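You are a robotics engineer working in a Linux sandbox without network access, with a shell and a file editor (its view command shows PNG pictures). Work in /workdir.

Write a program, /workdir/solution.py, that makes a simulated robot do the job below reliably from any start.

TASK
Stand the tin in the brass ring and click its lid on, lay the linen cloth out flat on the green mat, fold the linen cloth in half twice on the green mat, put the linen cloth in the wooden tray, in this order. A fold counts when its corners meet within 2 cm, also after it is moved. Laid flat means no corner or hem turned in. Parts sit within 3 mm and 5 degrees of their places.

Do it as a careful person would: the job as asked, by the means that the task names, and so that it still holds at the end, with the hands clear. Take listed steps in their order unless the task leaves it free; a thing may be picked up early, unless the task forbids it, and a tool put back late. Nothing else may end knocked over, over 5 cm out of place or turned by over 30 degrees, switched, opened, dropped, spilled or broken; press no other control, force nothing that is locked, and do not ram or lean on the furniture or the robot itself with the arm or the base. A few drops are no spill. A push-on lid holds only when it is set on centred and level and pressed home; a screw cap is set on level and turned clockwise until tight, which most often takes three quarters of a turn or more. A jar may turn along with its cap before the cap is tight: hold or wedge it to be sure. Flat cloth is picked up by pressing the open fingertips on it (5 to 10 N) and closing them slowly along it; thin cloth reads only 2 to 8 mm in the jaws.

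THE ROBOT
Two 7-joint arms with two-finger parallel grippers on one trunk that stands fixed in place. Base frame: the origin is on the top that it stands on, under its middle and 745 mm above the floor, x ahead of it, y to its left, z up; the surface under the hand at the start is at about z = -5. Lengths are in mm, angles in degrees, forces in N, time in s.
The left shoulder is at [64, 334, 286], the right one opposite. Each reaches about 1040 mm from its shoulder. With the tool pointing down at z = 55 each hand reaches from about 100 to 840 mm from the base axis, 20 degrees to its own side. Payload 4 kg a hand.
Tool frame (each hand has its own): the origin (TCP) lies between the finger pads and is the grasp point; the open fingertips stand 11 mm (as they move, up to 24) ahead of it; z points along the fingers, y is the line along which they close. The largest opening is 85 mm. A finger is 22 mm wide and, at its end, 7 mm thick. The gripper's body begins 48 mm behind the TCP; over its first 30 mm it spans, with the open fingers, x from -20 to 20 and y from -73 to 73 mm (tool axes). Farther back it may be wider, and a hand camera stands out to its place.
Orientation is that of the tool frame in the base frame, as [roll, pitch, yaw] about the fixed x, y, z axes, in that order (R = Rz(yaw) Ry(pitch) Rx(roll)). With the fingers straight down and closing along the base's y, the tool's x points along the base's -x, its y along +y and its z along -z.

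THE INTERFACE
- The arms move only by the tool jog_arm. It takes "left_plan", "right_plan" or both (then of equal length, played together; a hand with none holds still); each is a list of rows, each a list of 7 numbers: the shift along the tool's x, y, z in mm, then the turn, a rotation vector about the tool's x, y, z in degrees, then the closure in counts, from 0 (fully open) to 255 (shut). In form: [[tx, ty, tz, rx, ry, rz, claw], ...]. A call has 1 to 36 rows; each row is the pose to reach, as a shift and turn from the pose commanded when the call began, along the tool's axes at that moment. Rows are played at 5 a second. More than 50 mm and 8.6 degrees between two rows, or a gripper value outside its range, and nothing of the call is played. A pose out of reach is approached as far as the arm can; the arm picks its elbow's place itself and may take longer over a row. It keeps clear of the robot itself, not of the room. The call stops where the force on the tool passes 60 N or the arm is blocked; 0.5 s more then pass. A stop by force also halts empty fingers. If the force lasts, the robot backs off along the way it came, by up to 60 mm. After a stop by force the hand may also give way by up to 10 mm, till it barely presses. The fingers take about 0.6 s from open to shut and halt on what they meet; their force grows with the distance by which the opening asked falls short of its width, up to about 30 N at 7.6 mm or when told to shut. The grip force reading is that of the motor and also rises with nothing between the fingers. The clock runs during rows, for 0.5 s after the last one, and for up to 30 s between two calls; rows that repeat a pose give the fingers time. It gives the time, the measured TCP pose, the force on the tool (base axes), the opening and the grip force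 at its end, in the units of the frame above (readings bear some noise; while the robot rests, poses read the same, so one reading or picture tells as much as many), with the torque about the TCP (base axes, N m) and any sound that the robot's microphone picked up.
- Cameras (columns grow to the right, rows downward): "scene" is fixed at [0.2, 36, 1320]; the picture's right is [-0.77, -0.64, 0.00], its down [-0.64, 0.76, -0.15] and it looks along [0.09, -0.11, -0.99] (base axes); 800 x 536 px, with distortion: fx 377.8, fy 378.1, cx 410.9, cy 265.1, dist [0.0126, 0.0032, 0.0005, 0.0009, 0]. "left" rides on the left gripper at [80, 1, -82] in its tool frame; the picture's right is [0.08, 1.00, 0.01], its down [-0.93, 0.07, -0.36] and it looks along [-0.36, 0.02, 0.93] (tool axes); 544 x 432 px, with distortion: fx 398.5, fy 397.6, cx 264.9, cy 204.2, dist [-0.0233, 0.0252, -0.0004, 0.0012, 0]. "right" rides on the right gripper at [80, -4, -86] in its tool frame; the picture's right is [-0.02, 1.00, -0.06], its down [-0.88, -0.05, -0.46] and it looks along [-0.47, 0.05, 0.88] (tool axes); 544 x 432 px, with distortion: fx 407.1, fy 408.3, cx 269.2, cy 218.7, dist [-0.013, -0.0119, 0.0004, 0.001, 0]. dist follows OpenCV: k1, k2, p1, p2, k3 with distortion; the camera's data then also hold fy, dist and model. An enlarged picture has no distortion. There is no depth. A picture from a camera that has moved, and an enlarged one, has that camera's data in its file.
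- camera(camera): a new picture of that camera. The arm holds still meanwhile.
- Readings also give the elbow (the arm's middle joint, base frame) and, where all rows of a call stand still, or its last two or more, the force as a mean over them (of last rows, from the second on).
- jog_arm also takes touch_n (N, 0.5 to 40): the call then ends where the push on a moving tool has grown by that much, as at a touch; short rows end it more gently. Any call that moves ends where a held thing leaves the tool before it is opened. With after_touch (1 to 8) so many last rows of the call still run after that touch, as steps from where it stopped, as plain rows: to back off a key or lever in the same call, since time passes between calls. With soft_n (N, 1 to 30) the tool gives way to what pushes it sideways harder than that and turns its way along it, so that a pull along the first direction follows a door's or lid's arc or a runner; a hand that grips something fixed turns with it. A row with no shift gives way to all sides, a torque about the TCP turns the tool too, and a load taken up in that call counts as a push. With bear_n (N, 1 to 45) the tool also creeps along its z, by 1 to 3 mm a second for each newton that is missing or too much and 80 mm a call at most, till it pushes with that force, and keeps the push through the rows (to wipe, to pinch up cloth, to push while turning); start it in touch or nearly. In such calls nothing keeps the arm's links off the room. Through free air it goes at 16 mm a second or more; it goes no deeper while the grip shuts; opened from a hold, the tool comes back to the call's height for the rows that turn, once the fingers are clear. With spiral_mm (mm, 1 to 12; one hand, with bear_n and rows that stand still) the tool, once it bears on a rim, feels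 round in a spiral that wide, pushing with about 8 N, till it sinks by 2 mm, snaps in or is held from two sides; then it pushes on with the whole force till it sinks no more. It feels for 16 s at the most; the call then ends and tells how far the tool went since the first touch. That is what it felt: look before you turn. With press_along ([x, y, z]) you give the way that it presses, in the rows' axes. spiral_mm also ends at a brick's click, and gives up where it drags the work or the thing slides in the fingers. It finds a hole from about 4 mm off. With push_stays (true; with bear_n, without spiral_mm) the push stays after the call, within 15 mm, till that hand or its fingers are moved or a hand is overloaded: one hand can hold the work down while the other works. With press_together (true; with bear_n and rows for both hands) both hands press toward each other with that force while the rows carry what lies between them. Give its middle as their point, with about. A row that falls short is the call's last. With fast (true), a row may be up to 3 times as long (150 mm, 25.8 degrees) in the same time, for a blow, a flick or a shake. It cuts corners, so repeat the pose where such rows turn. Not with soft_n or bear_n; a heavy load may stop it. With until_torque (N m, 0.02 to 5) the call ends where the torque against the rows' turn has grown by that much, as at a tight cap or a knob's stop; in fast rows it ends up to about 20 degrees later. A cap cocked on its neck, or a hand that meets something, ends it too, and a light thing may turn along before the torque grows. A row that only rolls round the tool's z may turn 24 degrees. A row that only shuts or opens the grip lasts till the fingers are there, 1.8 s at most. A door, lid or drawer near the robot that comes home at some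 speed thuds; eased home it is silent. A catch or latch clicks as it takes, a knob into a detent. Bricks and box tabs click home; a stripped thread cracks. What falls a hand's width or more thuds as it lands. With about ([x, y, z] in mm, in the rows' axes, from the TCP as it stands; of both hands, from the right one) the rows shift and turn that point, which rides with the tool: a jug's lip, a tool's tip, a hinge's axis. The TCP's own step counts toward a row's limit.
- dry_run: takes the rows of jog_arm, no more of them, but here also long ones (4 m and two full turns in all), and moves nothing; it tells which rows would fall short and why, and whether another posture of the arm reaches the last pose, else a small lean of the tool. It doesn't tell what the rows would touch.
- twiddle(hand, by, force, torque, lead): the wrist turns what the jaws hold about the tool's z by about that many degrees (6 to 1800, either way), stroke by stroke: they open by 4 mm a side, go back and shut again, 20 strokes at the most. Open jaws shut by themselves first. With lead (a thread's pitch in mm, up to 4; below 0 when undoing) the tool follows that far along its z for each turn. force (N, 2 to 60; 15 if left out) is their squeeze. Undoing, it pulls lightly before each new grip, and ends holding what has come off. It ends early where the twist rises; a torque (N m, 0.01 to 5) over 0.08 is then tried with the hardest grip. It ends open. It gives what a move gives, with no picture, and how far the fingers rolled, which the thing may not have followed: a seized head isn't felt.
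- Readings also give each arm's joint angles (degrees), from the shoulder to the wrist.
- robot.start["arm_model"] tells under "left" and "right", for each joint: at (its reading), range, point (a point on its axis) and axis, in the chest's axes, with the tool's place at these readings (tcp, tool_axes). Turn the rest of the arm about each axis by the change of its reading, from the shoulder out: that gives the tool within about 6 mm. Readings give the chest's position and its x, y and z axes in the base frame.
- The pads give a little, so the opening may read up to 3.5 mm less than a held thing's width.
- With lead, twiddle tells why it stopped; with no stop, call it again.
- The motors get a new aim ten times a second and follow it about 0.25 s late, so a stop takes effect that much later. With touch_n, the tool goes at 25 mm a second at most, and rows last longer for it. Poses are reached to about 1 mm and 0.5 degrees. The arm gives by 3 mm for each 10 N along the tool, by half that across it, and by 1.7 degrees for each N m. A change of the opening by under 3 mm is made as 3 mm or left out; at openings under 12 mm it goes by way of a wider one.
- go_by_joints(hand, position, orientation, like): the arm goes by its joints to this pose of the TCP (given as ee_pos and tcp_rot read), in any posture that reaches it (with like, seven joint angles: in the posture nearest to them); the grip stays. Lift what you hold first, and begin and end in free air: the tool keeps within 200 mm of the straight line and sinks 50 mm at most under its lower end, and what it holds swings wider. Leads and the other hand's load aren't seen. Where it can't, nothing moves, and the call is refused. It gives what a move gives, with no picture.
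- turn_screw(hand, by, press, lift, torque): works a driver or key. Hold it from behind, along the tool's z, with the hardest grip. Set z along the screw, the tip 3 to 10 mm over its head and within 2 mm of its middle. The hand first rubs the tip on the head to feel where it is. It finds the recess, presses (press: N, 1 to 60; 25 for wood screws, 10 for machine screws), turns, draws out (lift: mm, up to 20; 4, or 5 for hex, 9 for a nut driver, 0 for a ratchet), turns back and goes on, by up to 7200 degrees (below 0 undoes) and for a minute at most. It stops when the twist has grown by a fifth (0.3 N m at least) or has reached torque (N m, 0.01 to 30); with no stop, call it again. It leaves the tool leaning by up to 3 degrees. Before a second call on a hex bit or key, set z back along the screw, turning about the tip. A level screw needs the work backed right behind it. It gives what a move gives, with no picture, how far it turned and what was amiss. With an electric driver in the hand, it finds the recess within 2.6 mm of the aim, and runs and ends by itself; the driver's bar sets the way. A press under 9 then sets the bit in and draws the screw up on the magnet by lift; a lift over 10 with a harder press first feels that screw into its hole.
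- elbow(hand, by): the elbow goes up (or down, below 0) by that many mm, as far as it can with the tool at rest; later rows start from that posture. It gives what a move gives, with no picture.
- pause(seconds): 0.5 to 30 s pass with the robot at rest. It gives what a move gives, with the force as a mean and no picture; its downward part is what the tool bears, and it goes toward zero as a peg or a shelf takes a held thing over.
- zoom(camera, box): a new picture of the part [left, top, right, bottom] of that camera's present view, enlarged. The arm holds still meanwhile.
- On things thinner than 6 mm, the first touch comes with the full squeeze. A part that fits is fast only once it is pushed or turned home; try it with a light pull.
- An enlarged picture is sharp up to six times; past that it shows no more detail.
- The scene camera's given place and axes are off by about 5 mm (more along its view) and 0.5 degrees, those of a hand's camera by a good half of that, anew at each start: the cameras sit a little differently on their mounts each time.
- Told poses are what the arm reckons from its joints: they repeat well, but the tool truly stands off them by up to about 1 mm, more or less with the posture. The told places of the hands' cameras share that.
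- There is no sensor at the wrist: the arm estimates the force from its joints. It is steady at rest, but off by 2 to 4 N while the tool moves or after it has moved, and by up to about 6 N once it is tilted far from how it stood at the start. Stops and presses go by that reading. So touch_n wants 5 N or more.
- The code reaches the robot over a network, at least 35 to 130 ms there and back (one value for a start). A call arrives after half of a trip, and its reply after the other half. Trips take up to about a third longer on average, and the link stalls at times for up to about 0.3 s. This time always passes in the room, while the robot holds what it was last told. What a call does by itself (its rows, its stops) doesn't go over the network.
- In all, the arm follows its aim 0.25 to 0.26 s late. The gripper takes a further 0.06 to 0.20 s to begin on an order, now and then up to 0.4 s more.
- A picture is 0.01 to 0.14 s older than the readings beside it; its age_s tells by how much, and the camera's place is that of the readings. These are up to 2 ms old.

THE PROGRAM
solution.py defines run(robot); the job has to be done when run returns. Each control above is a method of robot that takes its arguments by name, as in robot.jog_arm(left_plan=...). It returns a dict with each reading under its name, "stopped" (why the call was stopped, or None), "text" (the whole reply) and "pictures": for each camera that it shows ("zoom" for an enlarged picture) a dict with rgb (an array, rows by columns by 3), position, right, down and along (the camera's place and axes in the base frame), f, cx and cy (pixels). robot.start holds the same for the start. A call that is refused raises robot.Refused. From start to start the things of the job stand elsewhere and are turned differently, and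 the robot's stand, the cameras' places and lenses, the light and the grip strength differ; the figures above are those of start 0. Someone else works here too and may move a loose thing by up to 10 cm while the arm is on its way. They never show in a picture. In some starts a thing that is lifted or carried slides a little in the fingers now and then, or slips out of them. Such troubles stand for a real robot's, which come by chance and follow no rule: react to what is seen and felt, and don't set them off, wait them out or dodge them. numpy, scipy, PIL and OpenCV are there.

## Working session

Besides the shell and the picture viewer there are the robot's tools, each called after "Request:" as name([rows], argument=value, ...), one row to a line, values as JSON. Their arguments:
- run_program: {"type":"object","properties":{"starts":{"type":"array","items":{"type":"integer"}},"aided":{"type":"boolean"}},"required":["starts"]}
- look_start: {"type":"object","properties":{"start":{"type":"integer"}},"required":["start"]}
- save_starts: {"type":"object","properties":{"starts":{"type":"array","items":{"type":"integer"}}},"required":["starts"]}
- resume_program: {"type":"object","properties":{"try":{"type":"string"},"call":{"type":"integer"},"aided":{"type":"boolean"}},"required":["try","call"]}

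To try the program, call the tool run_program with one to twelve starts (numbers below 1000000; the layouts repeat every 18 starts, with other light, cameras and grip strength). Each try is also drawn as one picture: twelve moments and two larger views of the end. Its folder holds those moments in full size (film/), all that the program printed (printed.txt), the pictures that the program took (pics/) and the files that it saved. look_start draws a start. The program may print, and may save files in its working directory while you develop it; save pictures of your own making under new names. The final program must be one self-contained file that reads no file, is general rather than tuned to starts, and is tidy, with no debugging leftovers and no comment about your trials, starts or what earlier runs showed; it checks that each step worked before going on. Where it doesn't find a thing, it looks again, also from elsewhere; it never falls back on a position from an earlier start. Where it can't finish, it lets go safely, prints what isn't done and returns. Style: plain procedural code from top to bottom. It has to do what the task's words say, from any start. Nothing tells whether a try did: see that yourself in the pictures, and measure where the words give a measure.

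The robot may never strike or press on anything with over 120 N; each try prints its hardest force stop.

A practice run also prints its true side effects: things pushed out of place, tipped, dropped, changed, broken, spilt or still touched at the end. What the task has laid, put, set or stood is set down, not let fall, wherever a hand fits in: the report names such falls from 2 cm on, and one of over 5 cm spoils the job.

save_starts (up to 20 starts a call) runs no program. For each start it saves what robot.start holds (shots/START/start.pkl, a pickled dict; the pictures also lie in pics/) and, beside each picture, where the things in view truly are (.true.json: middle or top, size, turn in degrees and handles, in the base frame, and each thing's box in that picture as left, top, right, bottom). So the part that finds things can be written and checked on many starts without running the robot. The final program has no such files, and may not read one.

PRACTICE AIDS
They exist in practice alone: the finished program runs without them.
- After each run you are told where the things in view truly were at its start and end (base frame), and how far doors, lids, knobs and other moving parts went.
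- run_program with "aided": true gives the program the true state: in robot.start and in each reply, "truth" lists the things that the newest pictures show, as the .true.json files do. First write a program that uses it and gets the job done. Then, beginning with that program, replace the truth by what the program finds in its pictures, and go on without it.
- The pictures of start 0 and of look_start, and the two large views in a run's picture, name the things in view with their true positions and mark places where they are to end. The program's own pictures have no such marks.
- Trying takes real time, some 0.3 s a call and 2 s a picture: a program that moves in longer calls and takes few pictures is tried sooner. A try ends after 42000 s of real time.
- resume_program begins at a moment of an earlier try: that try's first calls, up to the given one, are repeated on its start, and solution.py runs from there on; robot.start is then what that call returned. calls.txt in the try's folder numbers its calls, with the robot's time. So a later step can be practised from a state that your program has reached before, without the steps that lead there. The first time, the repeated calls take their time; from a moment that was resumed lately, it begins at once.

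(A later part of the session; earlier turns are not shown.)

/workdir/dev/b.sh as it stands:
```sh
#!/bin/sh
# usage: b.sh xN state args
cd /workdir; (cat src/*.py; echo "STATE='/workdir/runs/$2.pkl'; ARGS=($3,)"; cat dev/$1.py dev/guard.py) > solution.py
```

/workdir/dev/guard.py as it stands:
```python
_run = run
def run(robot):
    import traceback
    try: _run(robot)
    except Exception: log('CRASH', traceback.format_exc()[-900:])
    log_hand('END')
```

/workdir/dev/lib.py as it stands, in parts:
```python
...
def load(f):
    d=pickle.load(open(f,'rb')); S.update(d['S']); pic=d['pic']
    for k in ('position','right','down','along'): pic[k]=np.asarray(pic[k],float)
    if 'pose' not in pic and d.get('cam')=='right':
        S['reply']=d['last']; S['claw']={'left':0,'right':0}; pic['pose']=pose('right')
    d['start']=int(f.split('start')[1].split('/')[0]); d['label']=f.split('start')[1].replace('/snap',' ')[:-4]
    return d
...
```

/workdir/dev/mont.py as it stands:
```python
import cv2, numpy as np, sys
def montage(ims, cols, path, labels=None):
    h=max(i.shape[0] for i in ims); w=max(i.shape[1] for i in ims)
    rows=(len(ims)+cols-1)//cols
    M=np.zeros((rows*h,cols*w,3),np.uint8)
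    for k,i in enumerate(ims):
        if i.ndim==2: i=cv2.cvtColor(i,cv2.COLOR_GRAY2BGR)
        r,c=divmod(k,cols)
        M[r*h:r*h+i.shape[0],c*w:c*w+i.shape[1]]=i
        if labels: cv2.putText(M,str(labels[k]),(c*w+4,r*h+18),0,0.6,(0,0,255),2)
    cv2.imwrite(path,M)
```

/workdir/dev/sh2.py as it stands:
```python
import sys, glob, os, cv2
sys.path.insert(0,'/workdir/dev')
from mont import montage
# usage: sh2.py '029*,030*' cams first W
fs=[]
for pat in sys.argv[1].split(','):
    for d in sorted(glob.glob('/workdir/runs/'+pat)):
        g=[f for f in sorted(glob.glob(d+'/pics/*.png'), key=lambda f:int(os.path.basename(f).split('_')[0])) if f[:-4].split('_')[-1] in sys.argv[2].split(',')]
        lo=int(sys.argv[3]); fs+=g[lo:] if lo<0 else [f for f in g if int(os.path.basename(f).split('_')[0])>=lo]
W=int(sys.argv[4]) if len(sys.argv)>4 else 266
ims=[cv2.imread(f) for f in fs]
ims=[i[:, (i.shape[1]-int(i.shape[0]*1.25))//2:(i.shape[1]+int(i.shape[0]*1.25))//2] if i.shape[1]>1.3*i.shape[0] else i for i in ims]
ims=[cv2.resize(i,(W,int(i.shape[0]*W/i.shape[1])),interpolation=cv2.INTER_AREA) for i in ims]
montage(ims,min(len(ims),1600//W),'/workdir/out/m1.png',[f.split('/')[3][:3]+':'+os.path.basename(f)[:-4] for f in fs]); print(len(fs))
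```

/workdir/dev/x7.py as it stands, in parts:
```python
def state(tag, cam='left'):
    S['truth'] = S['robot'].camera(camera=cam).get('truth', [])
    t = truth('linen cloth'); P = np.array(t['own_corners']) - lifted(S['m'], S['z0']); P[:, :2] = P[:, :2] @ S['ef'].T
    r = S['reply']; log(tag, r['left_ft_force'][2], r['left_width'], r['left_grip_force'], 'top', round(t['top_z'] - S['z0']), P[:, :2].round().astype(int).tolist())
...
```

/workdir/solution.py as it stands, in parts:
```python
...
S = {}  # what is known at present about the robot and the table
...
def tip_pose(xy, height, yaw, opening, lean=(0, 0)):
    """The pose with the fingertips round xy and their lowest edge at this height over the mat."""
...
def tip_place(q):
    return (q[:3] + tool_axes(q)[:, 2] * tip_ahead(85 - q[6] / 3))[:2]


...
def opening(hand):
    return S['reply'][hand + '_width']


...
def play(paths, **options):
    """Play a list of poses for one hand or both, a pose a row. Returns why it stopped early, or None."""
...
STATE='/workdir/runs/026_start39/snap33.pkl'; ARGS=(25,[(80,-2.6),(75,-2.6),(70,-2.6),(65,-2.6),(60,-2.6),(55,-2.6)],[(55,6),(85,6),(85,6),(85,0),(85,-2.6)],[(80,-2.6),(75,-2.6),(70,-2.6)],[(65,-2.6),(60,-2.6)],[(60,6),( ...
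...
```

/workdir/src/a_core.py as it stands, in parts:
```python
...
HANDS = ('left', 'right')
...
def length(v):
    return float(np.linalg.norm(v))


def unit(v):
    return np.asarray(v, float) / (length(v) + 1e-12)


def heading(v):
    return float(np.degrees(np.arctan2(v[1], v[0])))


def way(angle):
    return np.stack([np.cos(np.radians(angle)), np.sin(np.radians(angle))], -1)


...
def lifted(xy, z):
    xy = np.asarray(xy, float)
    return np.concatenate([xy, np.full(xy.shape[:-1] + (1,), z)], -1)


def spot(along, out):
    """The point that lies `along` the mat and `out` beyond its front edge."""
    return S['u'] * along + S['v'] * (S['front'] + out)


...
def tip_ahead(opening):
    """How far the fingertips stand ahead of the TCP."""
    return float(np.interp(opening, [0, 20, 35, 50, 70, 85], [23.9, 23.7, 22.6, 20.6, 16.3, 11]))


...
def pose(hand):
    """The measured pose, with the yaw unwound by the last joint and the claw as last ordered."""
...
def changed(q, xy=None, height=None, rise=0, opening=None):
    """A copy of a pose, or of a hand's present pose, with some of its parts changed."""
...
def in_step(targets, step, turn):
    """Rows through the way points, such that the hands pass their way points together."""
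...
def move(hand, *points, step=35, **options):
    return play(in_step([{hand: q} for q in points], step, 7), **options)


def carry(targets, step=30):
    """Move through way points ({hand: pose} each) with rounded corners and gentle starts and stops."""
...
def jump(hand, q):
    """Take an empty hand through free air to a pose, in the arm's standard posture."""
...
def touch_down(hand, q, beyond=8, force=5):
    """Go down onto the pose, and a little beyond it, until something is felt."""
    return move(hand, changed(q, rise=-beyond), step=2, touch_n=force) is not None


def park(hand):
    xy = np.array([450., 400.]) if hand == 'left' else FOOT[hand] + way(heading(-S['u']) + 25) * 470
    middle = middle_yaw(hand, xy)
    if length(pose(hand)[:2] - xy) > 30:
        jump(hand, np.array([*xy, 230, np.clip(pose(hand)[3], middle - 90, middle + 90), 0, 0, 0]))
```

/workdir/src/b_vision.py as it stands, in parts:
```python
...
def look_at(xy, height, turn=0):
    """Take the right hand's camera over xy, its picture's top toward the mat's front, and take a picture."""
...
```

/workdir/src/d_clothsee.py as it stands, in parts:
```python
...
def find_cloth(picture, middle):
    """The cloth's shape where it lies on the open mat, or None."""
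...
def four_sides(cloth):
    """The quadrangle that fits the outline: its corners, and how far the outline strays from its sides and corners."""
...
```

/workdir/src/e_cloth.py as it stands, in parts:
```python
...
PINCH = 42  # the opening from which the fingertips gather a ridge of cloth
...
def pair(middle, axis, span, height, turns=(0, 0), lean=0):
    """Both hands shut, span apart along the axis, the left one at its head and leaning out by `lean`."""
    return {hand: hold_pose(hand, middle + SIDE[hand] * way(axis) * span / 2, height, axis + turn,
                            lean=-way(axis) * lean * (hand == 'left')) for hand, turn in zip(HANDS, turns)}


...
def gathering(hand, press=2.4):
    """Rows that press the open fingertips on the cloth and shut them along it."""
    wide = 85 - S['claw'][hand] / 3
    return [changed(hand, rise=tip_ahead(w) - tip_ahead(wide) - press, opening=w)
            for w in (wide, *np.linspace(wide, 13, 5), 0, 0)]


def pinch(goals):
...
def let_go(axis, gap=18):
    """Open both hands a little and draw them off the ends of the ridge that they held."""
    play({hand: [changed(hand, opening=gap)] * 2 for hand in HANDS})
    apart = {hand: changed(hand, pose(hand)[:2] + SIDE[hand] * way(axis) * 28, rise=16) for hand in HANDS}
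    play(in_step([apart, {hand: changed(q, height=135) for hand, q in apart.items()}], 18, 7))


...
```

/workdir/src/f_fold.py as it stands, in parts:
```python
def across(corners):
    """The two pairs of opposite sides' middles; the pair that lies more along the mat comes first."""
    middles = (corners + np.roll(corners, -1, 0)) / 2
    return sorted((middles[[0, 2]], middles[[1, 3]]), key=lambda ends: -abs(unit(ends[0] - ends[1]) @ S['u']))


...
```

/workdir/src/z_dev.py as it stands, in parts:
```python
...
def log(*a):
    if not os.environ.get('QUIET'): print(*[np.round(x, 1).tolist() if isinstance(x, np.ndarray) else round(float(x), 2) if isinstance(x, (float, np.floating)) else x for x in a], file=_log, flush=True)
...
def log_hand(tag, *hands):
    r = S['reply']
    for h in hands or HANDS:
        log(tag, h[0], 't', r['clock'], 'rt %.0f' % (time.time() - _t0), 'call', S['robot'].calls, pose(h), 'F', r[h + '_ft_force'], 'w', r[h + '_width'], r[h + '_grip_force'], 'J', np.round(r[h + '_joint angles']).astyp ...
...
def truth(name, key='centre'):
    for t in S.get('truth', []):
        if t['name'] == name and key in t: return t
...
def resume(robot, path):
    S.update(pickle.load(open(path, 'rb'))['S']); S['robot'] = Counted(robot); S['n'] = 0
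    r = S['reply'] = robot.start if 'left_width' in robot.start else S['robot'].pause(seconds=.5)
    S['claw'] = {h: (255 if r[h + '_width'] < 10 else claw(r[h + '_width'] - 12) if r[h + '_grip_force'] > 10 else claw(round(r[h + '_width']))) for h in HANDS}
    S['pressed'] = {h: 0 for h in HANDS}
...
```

Request:
resume_program(try="028_start39", call=216, aided=true)

```text
start 39: the program ran to its end; ended at 547 s after 23 calls; force stops 0; side effects: linen is still touched; picture: runs/031_start39/film.png
truly, at the start (base frame, mm): wooden tray middle [683.0, -161.0, 8.0], turned 149.0 degrees; wax tin middle [672.0, -189.0, 17.0], turned 149.0 degrees; tin lid middle [604.0, -136.0, 8.0], turned 149.0 degrees; linen cloth middle [493.0, -361.0, 17.0], its own corners [[508.0, -340.0, -4.0], [500.0, -236.0, 10.0], [395.0, -400.0, -4.0], [558.0, -458.0, -4.0]], 27% lying open; green mat top [123.0, -26.0, -4.0], turned 145.0 degrees; wooden tray top [650.0, -141.0, 2.0], turned 149.0 degrees; wooden reglet middle [724.0, -490.0, 5.0], turned 164.0 degrees; letter i block middle [726.0, -385.0, 7.0], turned 137.0 degrees; spring quoin middle [674.0, -645.0, 13.0], turned 141.0 degrees
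truly, at the end (base frame, mm): wooden tray middle [683.0, -161.0, 8.0], turned 149.0 degrees; wax tin middle [765.0, -234.0, 17.0], turned 149.0 degrees; tin lid middle [765.0, -234.0, 29.0], turned 148.0 degrees; linen cloth middle [359.0, 36.0, 0.0], its own corners [[257.0, 163.0, -3.0], [518.0, 54.0, -3.0], [519.0, 48.0, -4.0], [257.0, 160.0, -4.0]], 44% lying open; green mat top [123.0, -26.0, -4.0], turned 145.0 degrees; wooden tray top [650.0, -141.0, 2.0], turned 149.0 degrees
```

```bash
cd /workdir && grep -v END runs/031_start39/log.txt | cut -c1-200; python3 dev/sh2.py '031*' left 259 400
```

```text
raised 7.6 85.5 0.2 top 41 [[163, -14], [-162, -20], [-165, -24], [160, -14]]
(55, -2.6) 6.4 54.8 2.4 top 41 [[149, -4], [-154, -17], [-157, -22], [148, -6]]
(85, -2.6) 5.7 85.2 0.3 top 41 [[149, -4], [-154, -17], [-156, -21], [148, -6]]
(70, -2.6) 6.1 70.5 3.1 top 41 [[140, 1], [-150, -13], [-153, -18], [140, -2]]
(60, -2.6) 8.5 61.2 2.7 top 41 [[136, 4], [-145, -10], [-148, -14], [135, 1]]
(30, 6) -1.1 30.0 0.1 top 41 [[136, 4], [-146, -10], [-148, -14], [136, 0]]
(13, 6) -0.5 14.0 3.0 top 41 [[137, 3], [-146, -10], [-149, -15], [136, 0]]
(0, 6) 0.2 11.5 26.3 top 41 [[137, 3], [-146, -10], [-149, -15], [136, 0]]
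8
```

View /workdir/out/m1.png

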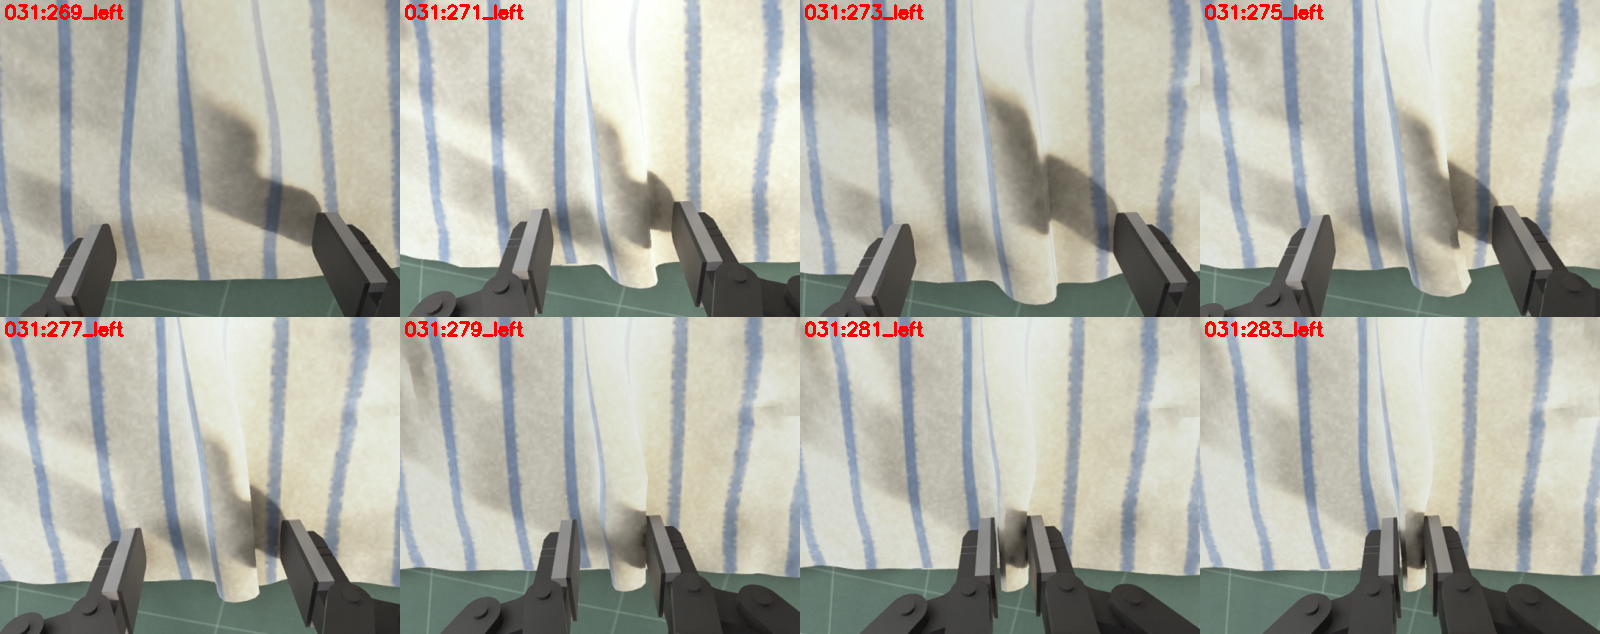

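```bash
cd /workdir && cat runs/026*/log.txt | grep '^pinch' | sed 's/.* w \([0-9.]*\) .*/\1/' | sort -n | awk '{printf "%s ", $1}'; echo
cat >> dev/x7.py <<'EOF'
    e, f = S['ef']
    def P(w, up, side=0, roll=0, yaw=0):
        q = tip_pose(tip_place(base) + e * side, up + 1, axis + yaw, w, -f * 14 + e * roll); return q
    for name, steps in eval(TRIES):
        if opening('left') < 6: break
        play({'left': [P(*s) for s in steps]}); state(name)
EOF
sh dev/b.sh x7 026_start39/snap33 "25,[(80,-2.6),(75,-2.6),(70,-2.6),(65,-2.6),(60,-2.6),(55,-2.6)]+[(55,6),(85,6),(85,6),(85,0),(85,-2.6)]+[(80,-2.6),(75,-2.6),(70,-2.6)]+[(65,-2.6),(60,-2.6),(60,-2.6)],[(60,6),(60,6),(0,6),(0,6)]"; cat >> solution.py <<'EOF'

TRIES="[('again',[(25,6),(25,6),(0,6),(0,6)]),('yaw',[(25,6),(25,6,0,0,8),(25,6,0,0,16),(25,6,0,0,24),(0,6,0,0,24),(0,6,0,0,24),(0,6,0,0,16),(0,6,0,0,8),(0,6)]),('side',[(25,4),(25,4,8),(25,4,14),(0,4,8),(0,4,8),(0,4)]),('low',[(25,4),(25,-2),(20,-2),(13,-2),(0,-2),(0,-2)])]"
EOF
```

```text
0.0 0.0 1.5 1.5 1.5 1.5 1.6 1.6 1.6 1.9 1.9 1.9 1.9 1.9 1.9 1.9 1.9 1.9 1.9 1.9 1.9 1.9 1.9 1.9 1.9 2.0 2.0 2.0 2.0 2.0 2.0 2.0 2.0 2.0 2.0 2.0 2.0 2.0 2.0 2.0 2.0 2.0 2.0 2.0 2.0 2.0 2.0 2.0 2.0 2.0 2.0 2.1 2.1 2.1 2.1 2.1 2.1 2.1 2.1 2.3 2.3 2.3 2.3 2.3 2.4 2.4 2.4 2.4 2.4 2.4 2.4 2.4 2.4 2.4 2.4 2.4 2.4 2.4 2.4 2.4 2.4 2.4 2.4 2.4 2.4 2.4 2.4 2.4 2.4 2.4 2.4 2.4 2.4 2.4 2.4 2.4 2.4 2.4 2.5 2.5 2.5 2.5 2.5 2.5 2.5 2.5 2.5 2.5 2.5 2.5 2.7 2.7 2.7 2.8 2.8 2.8 2.9 2.9 2.9 2.9 2.9 2.9 2.9 3.1 3.2 3.2 3.2 3.2 3.2 3.2 3.2 3.2 3.2 3.2 3.2 3.2 3.4 3.5 3.6 3.6 3.6 3.6 3.6 3.6 3.6 3.6 4.0 4.0 4.0 4.4 4.4 4.4 4.4 4.5 4.5 4.8 4.8 5.2 6.0 6.0 6.8 6.8 8.3 10.0 10.3 11.2 
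```

Request:
resume_program(try="028_start39", call=216, aided=true)

```text
start 39: the program ran to its end; ended at 544 s after 15 calls; force stops 0; side effects: linen is still touched; picture: runs/032_start39/film.png
truly, at the start (base frame, mm): wooden tray middle [683.0, -161.0, 8.0], turned 149.0 degrees; wax tin middle [672.0, -189.0, 17.0], turned 149.0 degrees; tin lid middle [604.0, -136.0, 8.0], turned 149.0 degrees; linen cloth middle [493.0, -361.0, 17.0], its own corners [[508.0, -340.0, -4.0], [500.0, -236.0, 10.0], [395.0, -400.0, -4.0], [558.0, -458.0, -4.0]], 27% lying open; green mat top [123.0, -26.0, -4.0], turned 145.0 degrees; wooden tray top [650.0, -141.0, 2.0], turned 149.0 degrees; wooden reglet middle [724.0, -490.0, 5.0], turned 164.0 degrees; letter i block middle [726.0, -385.0, 7.0], turned 137.0 degrees; spring quoin middle [674.0, -645.0, 13.0], turned 141.0 degrees
truly, at the end (base frame, mm): wooden tray middle [683.0, -161.0, 8.0], turned 149.0 degrees; wax tin middle [765.0, -234.0, 17.0], turned 149.0 degrees; tin lid middle [765.0, -234.0, 29.0], turned 148.0 degrees; linen cloth middle [359.0, 38.0, 0.0], its own corners [[263.0, 166.0, -3.0], [505.0, 66.0, -4.0], [521.0, 43.0, -4.0], [264.0, 163.0, -4.0]], 44% lying open; green mat top [123.0, -26.0, -4.0], turned 145.0 degrees; wooden tray top [650.0, -141.0, 2.0], turned 149.0 degrees
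```

```bash
cd /workdir && grep -v END runs/032_start39/log.txt | cut -c1-200; python3 dev/sh2.py '032*' left 259 266
```

```text
raised 6.9 85.2 0.6 top 41 [[164, -13], [-163, -21], [-164, -26], [161, -13]]
(60, -2.6) 7.1 59.5 2.3 top 41 [[133, 6], [-145, -11], [-155, -22], [131, 5]]
   ! 542.0 {'stopped': 'stopped in row 3 (left hand): the held thing left the tool; the commanded pose is now the measured one'}
(0, 6) -1.2 29.2 3.2 top 41 [[133, 6], [-141, -9], [-152, -19], [131, 4]]
again 1.2 2.8 27.0 top 40 [[132, 8], [-129, -3], [-152, -19], [130, 6]]
4
```

View /workdir/out/m1.png

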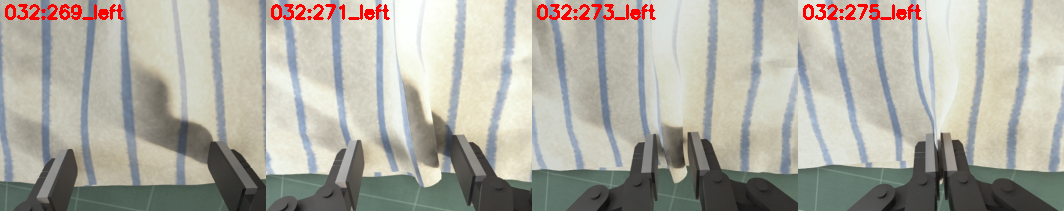

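```bash
cd /workdir && cat > dev/x8.py <<'EOF'
def state(tag, cam='left'):
    S['truth'] = S['robot'].camera(camera=cam).get('truth', [])
    t = truth('linen cloth'); P = np.array(t['own_corners']) - lifted(S['m'], S['z0']); P[:, :2] = P[:, :2] @ S['ef'].T
    r = S['reply']; log(tag, r['left_ft_force'][2], r['left_width'], r['right_width'], 'top', round(t['top_z'] - S['z0']), P[:, :2].round().astype(int).tolist())
def run(robot):
    resume(robot, STATE)
    corners = four_sides(find_cloth(pickle.load(open(STATE, 'rb'))['pic'], spot(S['work'], -175)))[0]
    crease, hems = sorted(across(corners)[1], key=lambda xy: xy @ S['v'])
    axis = heading(hems - crease); S['m'], S['ef'] = hems, way(np.array([axis + 90, axis])); e, f = S['ef']
    crease = crease + way(axis) * 9
    pinch({'right': tip_pose(crease, 0, axis, ARGS[0])})
    jump('left', tip_pose(hems + f * 110, 30, axis + 180, 85, -f * 25))
    state('pinched')
    for fwd, up in ARGS[1:]:
        move('right', tip_pose(crease + f * fwd, up, axis, 0), step=8); state(str((fwd, up)))
EOF
sh dev/b.sh x8 026_start39/snap33 "42,(8,25),(20,45),(35,60),(50,72),(65,85),(80,100),(95,120)"
```

```text
(no output)
```

Request:
resume_program(try="032_start39", call=216, aided=true)

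```text
start 39: the program ran to its end; ended at 547 s after 21 calls; force stops 0; side effects: linen is still touched; picture: runs/033_start39/film.png
truly, at the start (base frame, mm): wooden tray middle [683.0, -161.0, 8.0], turned 149.0 degrees; wax tin middle [672.0, -189.0, 17.0], turned 149.0 degrees; tin lid middle [604.0, -136.0, 8.0], turned 149.0 degrees; linen cloth middle [493.0, -361.0, 17.0], its own corners [[508.0, -340.0, -4.0], [500.0, -236.0, 10.0], [395.0, -400.0, -4.0], [558.0, -458.0, -4.0]], 27% lying open; green mat top [123.0, -26.0, -4.0], turned 145.0 degrees; wooden tray top [650.0, -141.0, 2.0], turned 149.0 degrees; wooden reglet middle [724.0, -490.0, 5.0], turned 164.0 degrees; letter i block middle [726.0, -385.0, 7.0], turned 137.0 degrees; spring quoin middle [674.0, -645.0, 13.0], turned 141.0 degrees
truly, at the end (base frame, mm): wooden tray middle [683.0, -161.0, 8.0], turned 149.0 degrees; wax tin middle [765.0, -234.0, 17.0], turned 149.0 degrees; tin lid middle [765.0, -234.0, 29.0], turned 148.0 degrees; linen cloth middle [367.0, 70.0, 32.0], its own corners [[241.0, 128.0, -3.0], [490.0, 22.0, -3.0], [487.0, 18.0, -4.0], [244.0, 129.0, -4.0]], 29% lying open; green mat top [123.0, -26.0, -4.0], turned 145.0 degrees; wooden tray top [650.0, -141.0, 2.0], turned 149.0 degrees
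```

```bash
cd /workdir && grep -v END runs/033_start39/log.txt | cut -c1-200; python3 dev/sh2.py '033*' left 259 400
```

```text
down r t 520.8 rt 13 call 4 [329.8, -38.1, 19.6, 70.2, -0.0, 0.0, 129.0] F [-0.3, 0.5, -2.6] w 42.0 0.1 J [49, 39, 2, 116, -3, 25, -154]
pinch r t 533.4 rt 67 call 5 [330.3, -37.5, 21.2, 70.2, 0.2, 0.3, 255.0] F [-2.2, 1.7, 1.7] w 2.8 8.2 J [49, 38, 2, 116, -4, 25, -154]
pinched 1.3 85.2 2.8 top 16 [[163, -15], [-163, -20], [-166, -24], [161, -15]]
(8, 25) 1.4 85.2 2.8 top 39 [[163, -15], [-163, -22], [-166, -26], [161, -15]]
(20, 45) 1.6 85.2 2.8 top 60 [[164, -18], [-163, -26], [-165, -31], [161, -18]]
(35, 60) 1.4 85.2 2.8 top 74 [[163, -23], [-162, -30], [-163, -35], [160, -23]]
(50, 72) 1.5 85.2 2.8 top 86 [[160, -27], [-157, -33], [-159, -38], [157, -26]]
(65, 85) 1.5 85.2 2.8 top 100 [[154, -31], [-152, -36], [-153, -42], [151, -30]]
(80, 100) 1.4 85.2 2.8 top 114 [[149, -34], [-145, -42], [-146, -47], [146, -33]]
(95, 120) 1.5 85.2 2.8 top 135 [[140, -35], [-130, -50], [-129, -55], [137, -33]]
8
```

View /workdir/out/m1.png

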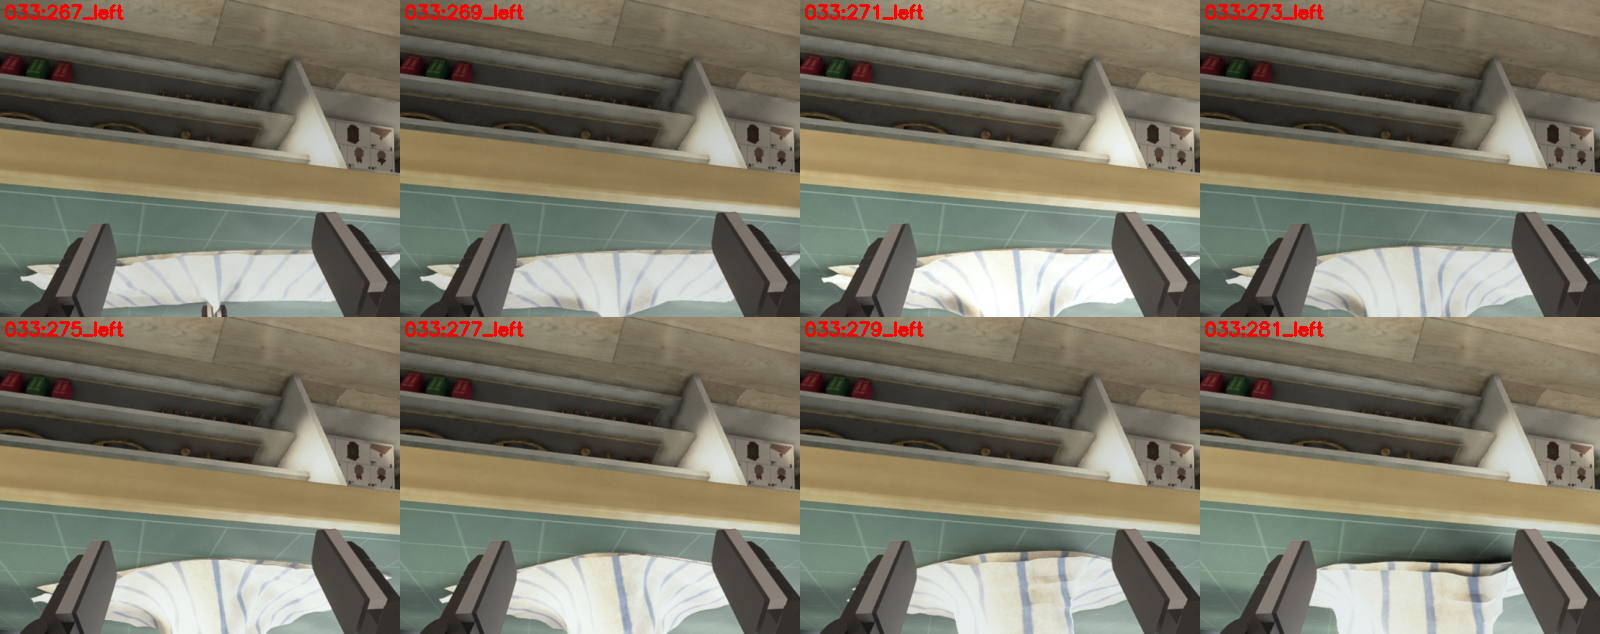

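```bash
cd /workdir && cat > dev/x9.py <<'EOF'
def state(tag, cam='left'):
    S['truth'] = S['robot'].camera(camera=cam).get('truth', [])
    t = truth('linen cloth'); P = np.array(t['own_corners']) - lifted(S['m'], S['z0']); P[:, :2] = P[:, :2] @ S['ef'].T
    r = S['reply']; log(tag, [(r[h + '_width'], r[h + '_grip_force']) for h in HANDS], 'top', round(t['top_z'] - S['z0']), P.round().astype(int).tolist(), 'GAP %.0f' % np.linalg.norm(P[:, None] - P, axis=-1).max())
def fold2(corners, seed, W, up, roll):
    crease, hems = sorted(across(corners)[1], key=lambda xy: xy @ S['v'])
    axis, square, half = heading(hems - crease), heading(S['u']), S['side'] / 2
    S['m'], S['ef'] = hems, way(np.array([axis + 90, axis]))
    crease, hems = crease + way(axis) * 9, hems - way(axis) * 24
    middle, span = (crease + hems) / 2, length(hems - crease)
    lean = 14
    left = tip_pose(hems, 0, axis, 85, -way(axis) * lean); right = tip_pose(crease, 0, axis, PINCH)
    jump('right', changed(right, height=135)); jump('left', changed(left, left[:2] + way(axis) * 60, height=135))
    play(in_step([{'left': changed(left, rise=up), 'right': changed(right, rise=up)} for up in (45, 20, 8)], 25, 7))
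    touch_down('right', right); touch_down('left', left); base = pose('left')
    row = lambda w, up: changed(base, rise=tip_ahead(w) - tip_ahead(85) + up, opening=w)
    play({'right': gathering('right'), 'left': [row(85, -2.6)]})
    move('right', changed('right', rise=up), step=8); state('raised')
    play({'left': [row(w, -3) for w in np.linspace(85, 85 - seed, 4)]}); state('seeded')
    play({'left': [row(85 - seed, 14), row(85 - seed, 14), row(W, 14), row(W, 14)]})
    touch_down('left', row(W, 0)); state('down')
    play({'left': gathering('left')}); state('shut')
    along = S['work'] - 50
    outside = spot(along + 90, 85)
    carry([pair(middle, axis, span, 30, lean=lean), pair(middle, axis, span, half - 5, lean=lean)], 16)
    state('hung')
    carry([pair(middle + (outside - middle) * t, axis + (square - axis) * t, span, half - 5, lean=lean)
           for t in np.linspace(0, 1, 9)] + [pair(outside, square, span, 25, lean=lean)], 20)
    S['m'], S['ef'] = spot(S['work'], 0), np.array([S['u'], S['v']])
    carry([pair(spot(along + du, out), square, span, height, lean=lean) for du, out, height in ((80, -100, 14), (60, -half - 25, 8))], 20)
    state('laid')
    carry([{'left': tip_pose(tip_place(pose('left')), 3, square, 0, -S['u'] * lean + S['v'] * roll)}]); state('rolled'); log_hand('rolled', 'left')
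    let_go(square); park('left')
    look_at(spot(S['work'], -110), 330); state('end', 'scene')
def run(robot):
    resume(robot, STATE)
    c = four_sides(find_cloth(pickle.load(open(STATE, 'rb'))['pic'], spot(S['work'], -175)))[0]
    fold2(c, *ARGS)
EOF
sh dev/b.sh x9 026_start39/snap33 "10,48,25,30"
```

```text
(no output)
```

Request:
resume_program(try="032_start39", call=216, aided=true)

```text
start 39: the program ran to its end; ended at 584 s after 31 calls; force stops 0; side effects: none; picture: runs/034_start39/film.png
truly, at the start (base frame, mm): wooden tray middle [683.0, -161.0, 8.0], turned 149.0 degrees; wax tin middle [672.0, -189.0, 17.0], turned 149.0 degrees; tin lid middle [604.0, -136.0, 8.0], turned 149.0 degrees; linen cloth middle [493.0, -361.0, 17.0], its own corners [[508.0, -340.0, -4.0], [500.0, -236.0, 10.0], [395.0, -400.0, -4.0], [558.0, -458.0, -4.0]], 27% lying open; green mat top [123.0, -26.0, -4.0], turned 145.0 degrees; wooden tray top [650.0, -141.0, 2.0], turned 149.0 degrees; wooden reglet middle [724.0, -490.0, 5.0], turned 164.0 degrees; letter i block middle [726.0, -385.0, 7.0], turned 137.0 degrees; spring quoin middle [674.0, -645.0, 13.0], turned 141.0 degrees
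truly, at the end (base frame, mm): wooden tray middle [683.0, -161.0, 8.0], turned 149.0 degrees; wax tin middle [765.0, -234.0, 17.0], turned 149.0 degrees; tin lid middle [765.0, -234.0, 29.0], turned 148.0 degrees; linen cloth middle [398.0, 59.0, 0.0], its own corners [[348.0, 170.0, -4.0], [355.0, 166.0, -3.0], [445.0, 163.0, -4.0], [481.0, 154.0, -4.0]], 32% lying open; green mat top [123.0, -26.0, -4.0], turned 145.0 degrees; wooden tray top [650.0, -141.0, 2.0], turned 149.0 degrees
```

```bash
cd /workdir && grep -v END runs/034_start39/log.txt | cut -c1-200; python3 dev/sh2.py '034*' left,right 260 400
```

```text
raised [(85.5, 0.6), (3.5, 3.4)] top 41 [[163, -14, 1], [-162, -22, 1], [-165, -27, 0], [161, -14, 0]] GAP 328
seeded [(75.5, 3.9), (3.5, 2.5)] top 41 [[161, -13, 1], [-161, -23, 1], [-163, -27, 0], [158, -14, 0]] GAP 324
down [(48.5, 0.2), (3.5, 2.9)] top 41 [[161, -13, 1], [-160, -23, 1], [-163, -27, 0], [158, -14, 0]] GAP 324
shut [(2.0, 26.6), (3.5, 2.9)] top 41 [[146, -1, 1], [-150, -16, 1], [-162, -29, 0], [144, -4, 0]] GAP 309
hung [(2.0, 26.9), (3.5, 2.7)] top 184 [[4, -6, 14], [3, -10, 21], [-53, -59, 0], [59, -80, 0]] GAP 113
laid [(2.0, 26.4), (4.0, 3.4)] top 26 [[103, -48, 0], [95, -48, 1], [20, 1, 0], [-15, 15, 0]] GAP 134
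rolled [(2.0, 26.7), (4.0, 3.9)] top 26 [[103, -49, 0], [95, -48, 1], [20, 1, 0], [-14, 15, 0]] GAP 134
rolled l t 563.6 rt 199 call 23 [273.8, 30.1, 26.0, 145.0, 28.5, 16.4, 255.0] F [1.2, 0.0, -0.3] w 2.0 26.7 J [69, 46, -15, 118, -121, -50, 82]
  snap 1 cloth call 30 t 583.4
end [(84.8, 0.1), (84.8, 0.0)] top 28 [[103, -49, 0], [95, -48, 1], [20, 1, 0], [-14, 15, 0]] GAP 134
8
```

View /workdir/out/m1.png

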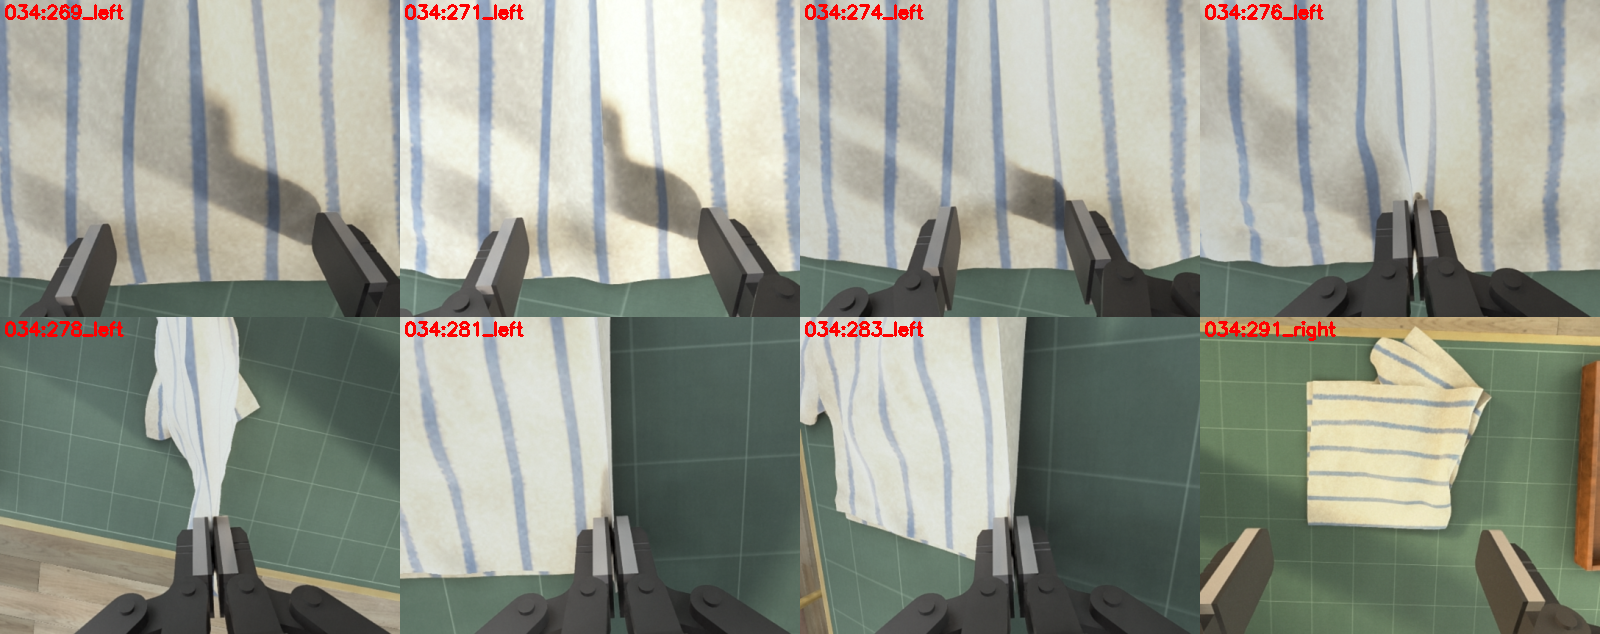

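```bash
cd /workdir && cat > dev/x10.py <<'EOF'
def corners():
    S['truth'] = S['robot'].camera(camera='left').get('truth', [])
    return (np.array(truth('linen cloth')['own_corners'])[:, :2] - S['m']) @ S['ef'][0]
def run(robot):
    resume(robot, STATE)
    P = np.array(truth('linen cloth')['own_corners'])[:, :2]; P = P[np.argsort(P @ S['u'])]
    a, b = P[:2].mean(0), P[2:].mean(0); e = unit(b - a); m = (a + b) / 2; f = way(heading(e) - 90); h = 'left'
    S['m'], S['ef'] = m, np.array([e, f]); last = (np.array(truth('linen cloth')['own_corners'])[:, :2] - m) @ e
    jump(h, tip_pose(m, 60, heading(f), 48))
    for at, W, W1, press, lean in ARGS:
        q = tip_pose(m + e * at - f * 20, 0, heading(f), W, -f * lean)
        move(h, changed(q, rise=30), changed(q, rise=8)); touch_down(h, q); base = pose(h)
        rows = [changed(base, rise=tip_ahead(w) - tip_ahead(W) - press, opening=w) for w in (W, *np.linspace(W, W1, 6), W1)]
        play({h: rows}); r = S['reply']; now = corners()
        log((at, W, W1, press, lean), 'Fz', r['left_ft_force'][2], 'T %.2f' % (np.array(r['left_torque'][:2]) @ f), 'w', r['left_width'], 'moved top+,top-,low-,low+', (now - last).round()); last = now
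        play({h: rows[::-1]}); now = corners(); log('     back', (now - last).round()); last = now
        move(h, changed(base, rise=5), changed(base, rise=30))
EOF
sh dev/b.sh x10 026_start39/snap33 "(0,48,26,14,0),(0,48,26,7,0),(0,48,26,3,0),(0,48,26,7,14),(0,48,26,3,14),(-60,48,26,3,0),(60,48,26,3,0),(0,48,26,1,0)"
```

```text
(no output)
```

Request:
resume_program(try="032_start39", call=216, aided=true)

```text
start 39: the program ran to its end; ended at 591 s after 58 calls; force stops 0; side effects: none; picture: runs/035_start39/film.png
truly, at the start (base frame, mm): wooden tray middle [683.0, -161.0, 8.0], turned 149.0 degrees; wax tin middle [672.0, -189.0, 17.0], turned 149.0 degrees; tin lid middle [604.0, -136.0, 8.0], turned 149.0 degrees; linen cloth middle [493.0, -361.0, 17.0], its own corners [[508.0, -340.0, -4.0], [500.0, -236.0, 10.0], [395.0, -400.0, -4.0], [558.0, -458.0, -4.0]], 27% lying open; green mat top [123.0, -26.0, -4.0], turned 145.0 degrees; wooden tray top [650.0, -141.0, 2.0], turned 149.0 degrees; wooden reglet middle [724.0, -490.0, 5.0], turned 164.0 degrees; letter i block middle [726.0, -385.0, 7.0], turned 137.0 degrees; spring quoin middle [674.0, -645.0, 13.0], turned 141.0 degrees
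truly, at the end (base frame, mm): wooden tray middle [683.0, -161.0, 8.0], turned 149.0 degrees; wax tin middle [765.0, -234.0, 17.0], turned 149.0 degrees; tin lid middle [765.0, -234.0, 29.0], turned 148.0 degrees; linen cloth middle [366.0, 52.0, -2.0], its own corners [[276.0, 185.0, -4.0], [513.0, 95.0, -4.0], [528.0, 79.0, -4.0], [267.0, 180.0, -4.0]], 47% lying open; green mat top [123.0, -26.0, -4.0], turned 145.0 degrees; wooden tray top [650.0, -141.0, 2.0], turned 149.0 degrees
```

```bash
cd /workdir && grep -v END runs/035_start39/log.txt | cut -c1-200
```

```text
(0, 48, 26, 14, 0) Fz 30.9 T 0.48 w 27.2 moved top+,top-,low-,low+ [-15.0, 11.0, 10.0, -12.0]
     back [-4.0, 11.0, 10.0, -4.0]
   ! 520.7 {'stopped': 'stopped in row 2 (left hand): the held thing left the tool; the commanded pose is now the measured one'}
(0, 48, 26, 7, 0) Fz 15.6 T 0.39 w 25.5 moved top+,top-,low-,low+ [-10.0, 12.0, 3.0, -5.0]
     back [0.0, -2.0, 0.0, 0.0]
   ! 530.8 {'stopped': 'stopped in row 2 (left hand): the held thing left the tool; the commanded pose is now the measured one'}
(0, 48, 26, 3, 0) Fz 7.6 T 0.47 w 26.0 moved top+,top-,low-,low+ [-5.0, 6.0, 1.0, -3.0]
     back [5.0, -4.0, -3.0, 5.0]
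(0, 48, 26, 7, 14) Fz 16.7 T 0.35 w 26.0 moved top+,top-,low-,low+ [-8.0, 2.0, 3.0, -4.0]
     back [2.0, -1.0, 0.0, 2.0]
   ! 554.9 {'stopped': 'stopped in row 2 (left hand): the held thing left the tool; the commanded pose is now the measured one'}
(0, 48, 26, 3, 14) Fz 8.0 T 0.07 w 25.5 moved top+,top-,low-,low+ [-5.0, 6.0, 5.0, -5.0]
     back [5.0, -3.0, -0.0, 5.0]
(-60, 48, 26, 3, 0) Fz 5.6 T 0.24 w 26.0 moved top+,top-,low-,low+ [1.0, 8.0, 2.0, 0.0]
     back [0.0, -8.0, -6.0, 0.0]
(60, 48, 26, 3, 0) Fz 7.5 T 0.31 w 26.0 moved top+,top-,low-,low+ [-13.0, 0.0, 0.0, -6.0]
     back [13.0, 0.0, 0.0, 6.0]
(0, 48, 26, 1, 0) Fz 2.6 T 0.26 w 25.5 moved top+,top-,low-,low+ [-5.0, 4.0, 0.0, -5.0]
     back [2.0, -1.0, 0.0, 0.0]
```

```bash
cd /workdir && cat > dev/x11.py <<'EOF'
def state(tag, cam='left'):
    S['truth'] = S['robot'].camera(camera=cam).get('truth', [])
    t = truth('linen cloth'); P = np.array(t['own_corners']) - lifted(S['m'], S['z0']); P[:, :2] = P[:, :2] @ S['ef'].T
    r = S['reply']; log(tag, r['clock'], r['left_ft_force'][2], [(r[h + '_width'], r[h + '_grip_force']) for h in HANDS], 'top', round(t['top_z'] - S['z0']), P.round().astype(int).tolist(), 'GAP %.0f' % np.linalg.norm(P[:, None] - P, axis=-1).max())
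def fold2(corners, W, press, up, n):
    crease, hems = sorted(across(corners)[1], key=lambda xy: xy @ S['v'])
    axis, square, half = heading(hems - crease), heading(S['u']), S['side'] / 2
    S['m'], S['ef'] = hems, way(np.array([axis + 90, axis]))
    crease, hems = crease + way(axis) * 9, hems - way(axis) * 22
    middle, span = (crease + hems) / 2, length(hems - crease)
    lean = 14
    left = tip_pose(hems, 0, axis, W, -way(axis) * lean); right = tip_pose(crease, 0, axis, PINCH)
    jump('right', changed(right, height=135)); jump('left', changed(left, left[:2] + way(axis) * 60, height=135))
    play(in_step([{'left': changed(left, rise=up), 'right': changed(right, rise=up)} for up in (45, 20, 8)], 25, 7))
    touch_down('right', right); touch_down('left', left); base = pose('left')
    row = lambda w, up: changed(base, rise=tip_ahead(w) - tip_ahead(W) + up, opening=w)
    play({'right': gathering('right'), 'left': [row(W, -2.6)]})
    if up: move('right', changed('right', rise=up), step=8)
    play({'left': [row(W, -press / 2)] + [row(w, -press) for w in (W, *np.linspace(W, 13, n), 0, 0)]}); state('shut')
    carry([pair(middle, axis, span, 30, lean=lean), pair(middle, axis, span, half - 5, lean=lean)], 25)
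    state('hung')
def run(robot):
    resume(robot, STATE)
    c = four_sides(find_cloth(pickle.load(open(STATE, 'rb'))['pic'], spot(S['work'], -175)))[0]
    fold2(c, *ARGS)
EOF
sh dev/b.sh x11 026_start39/snap33 "52,14,20,8"
```

```text
(no output)
```

Request:
resume_program(try="032_start39", call=216, aided=true)

```text
start 39: the program ran to its end; ended at 550 s after 13 calls; force stops 0; side effects: linen is still touched; picture: runs/036_start39/film.png
truly, at the start (base frame, mm): wooden tray middle [683.0, -161.0, 8.0], turned 149.0 degrees; wax tin middle [672.0, -189.0, 17.0], turned 149.0 degrees; tin lid middle [604.0, -136.0, 8.0], turned 149.0 degrees; linen cloth middle [493.0, -361.0, 17.0], its own corners [[508.0, -340.0, -4.0], [500.0, -236.0, 10.0], [395.0, -400.0, -4.0], [558.0, -458.0, -4.0]], 27% lying open; green mat top [123.0, -26.0, -4.0], turned 145.0 degrees; wooden tray top [650.0, -141.0, 2.0], turned 149.0 degrees; wooden reglet middle [724.0, -490.0, 5.0], turned 164.0 degrees; letter i block middle [726.0, -385.0, 7.0], turned 137.0 degrees; spring quoin middle [674.0, -645.0, 13.0], turned 141.0 degrees
truly, at the end (base frame, mm): wooden tray middle [683.0, -161.0, 8.0], turned 149.0 degrees; wax tin middle [765.0, -234.0, 17.0], turned 149.0 degrees; tin lid middle [765.0, -234.0, 29.0], turned 148.0 degrees; linen cloth middle [351.0, 23.0, 78.0], its own corners [[380.0, 113.0, 14.0], [395.0, 102.0, 18.0], [410.0, 51.0, -4.0], [296.0, 54.0, -4.0]], 12% lying open; green mat top [123.0, -26.0, -4.0], turned 145.0 degrees; wooden tray top [650.0, -141.0, 2.0], turned 149.0 degrees
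```

```bash
cd /workdir && grep -v END runs/036_start39/log.txt | cut -c1-200; sh dev/b.sh x11 026_start39/snap33 "62,14,20,26"
```

```text
shut 547.2 30.3 [(8.0, 14.3), (2.0, 27.0)] top 36 [[142, 0, 1], [-145, -6, 1], [-156, -18, 0], [140, -1, 0]] GAP 299
hung 550.3 -0.5 [(2.0, 26.6), (2.0, 26.8)] top 183 [[2, -3, 18], [-15, -7, 22], [-45, -50, 0], [63, -86, 0]] GAP 114
```

Request:
resume_program(try="032_start39", call=216, aided=true)

```text
start 39: the program ran to its end; ended at 649 s after 13 calls; force stops 0; side effects: linen is still touched; picture: runs/037_start39/film.png
truly, at the start (base frame, mm): wooden tray middle [683.0, -161.0, 8.0], turned 149.0 degrees; wax tin middle [672.0, -189.0, 17.0], turned 149.0 degrees; tin lid middle [604.0, -136.0, 8.0], turned 149.0 degrees; linen cloth middle [493.0, -361.0, 17.0], its own corners [[508.0, -340.0, -4.0], [500.0, -236.0, 10.0], [395.0, -400.0, -4.0], [558.0, -458.0, -4.0]], 27% lying open; green mat top [123.0, -26.0, -4.0], turned 145.0 degrees; wooden tray top [650.0, -141.0, 2.0], turned 149.0 degrees; wooden reglet middle [724.0, -490.0, 5.0], turned 164.0 degrees; letter i block middle [726.0, -385.0, 7.0], turned 137.0 degrees; spring quoin middle [674.0, -645.0, 13.0], turned 141.0 degrees
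truly, at the end (base frame, mm): wooden tray middle [683.0, -161.0, 8.0], turned 149.0 degrees; wax tin middle [765.0, -234.0, 17.0], turned 149.0 degrees; tin lid middle [765.0, -234.0, 29.0], turned 148.0 degrees; linen cloth middle [360.0, 44.0, 97.0], its own corners [[371.0, 130.0, 31.0], [391.0, 120.0, 34.0], [382.0, 110.0, 13.0], [380.0, 114.0, 26.0]], 6% lying open; green mat top [123.0, -26.0, -4.0], turned 145.0 degrees; wooden tray top [650.0, -141.0, 2.0], turned 149.0 degrees
```

```bash
cd /workdir && grep -v END runs/037_start39/log.txt | cut -c1-200
```

```text
shut 646.3 28.5 [(2.8, 26.8), (3.5, 4.2)] top 36 [[130, 8, 1], [-132, 1, 1], [-142, -8, 0], [131, 4, 0]] GAP 273
hung 649.3 -0.9 [(2.8, 27.0), (3.5, 3.7)] top 192 [[18, 11, 35], [-4, 9, 38], [0, -4, 17], [3, 0, 30]] GAP 30
```

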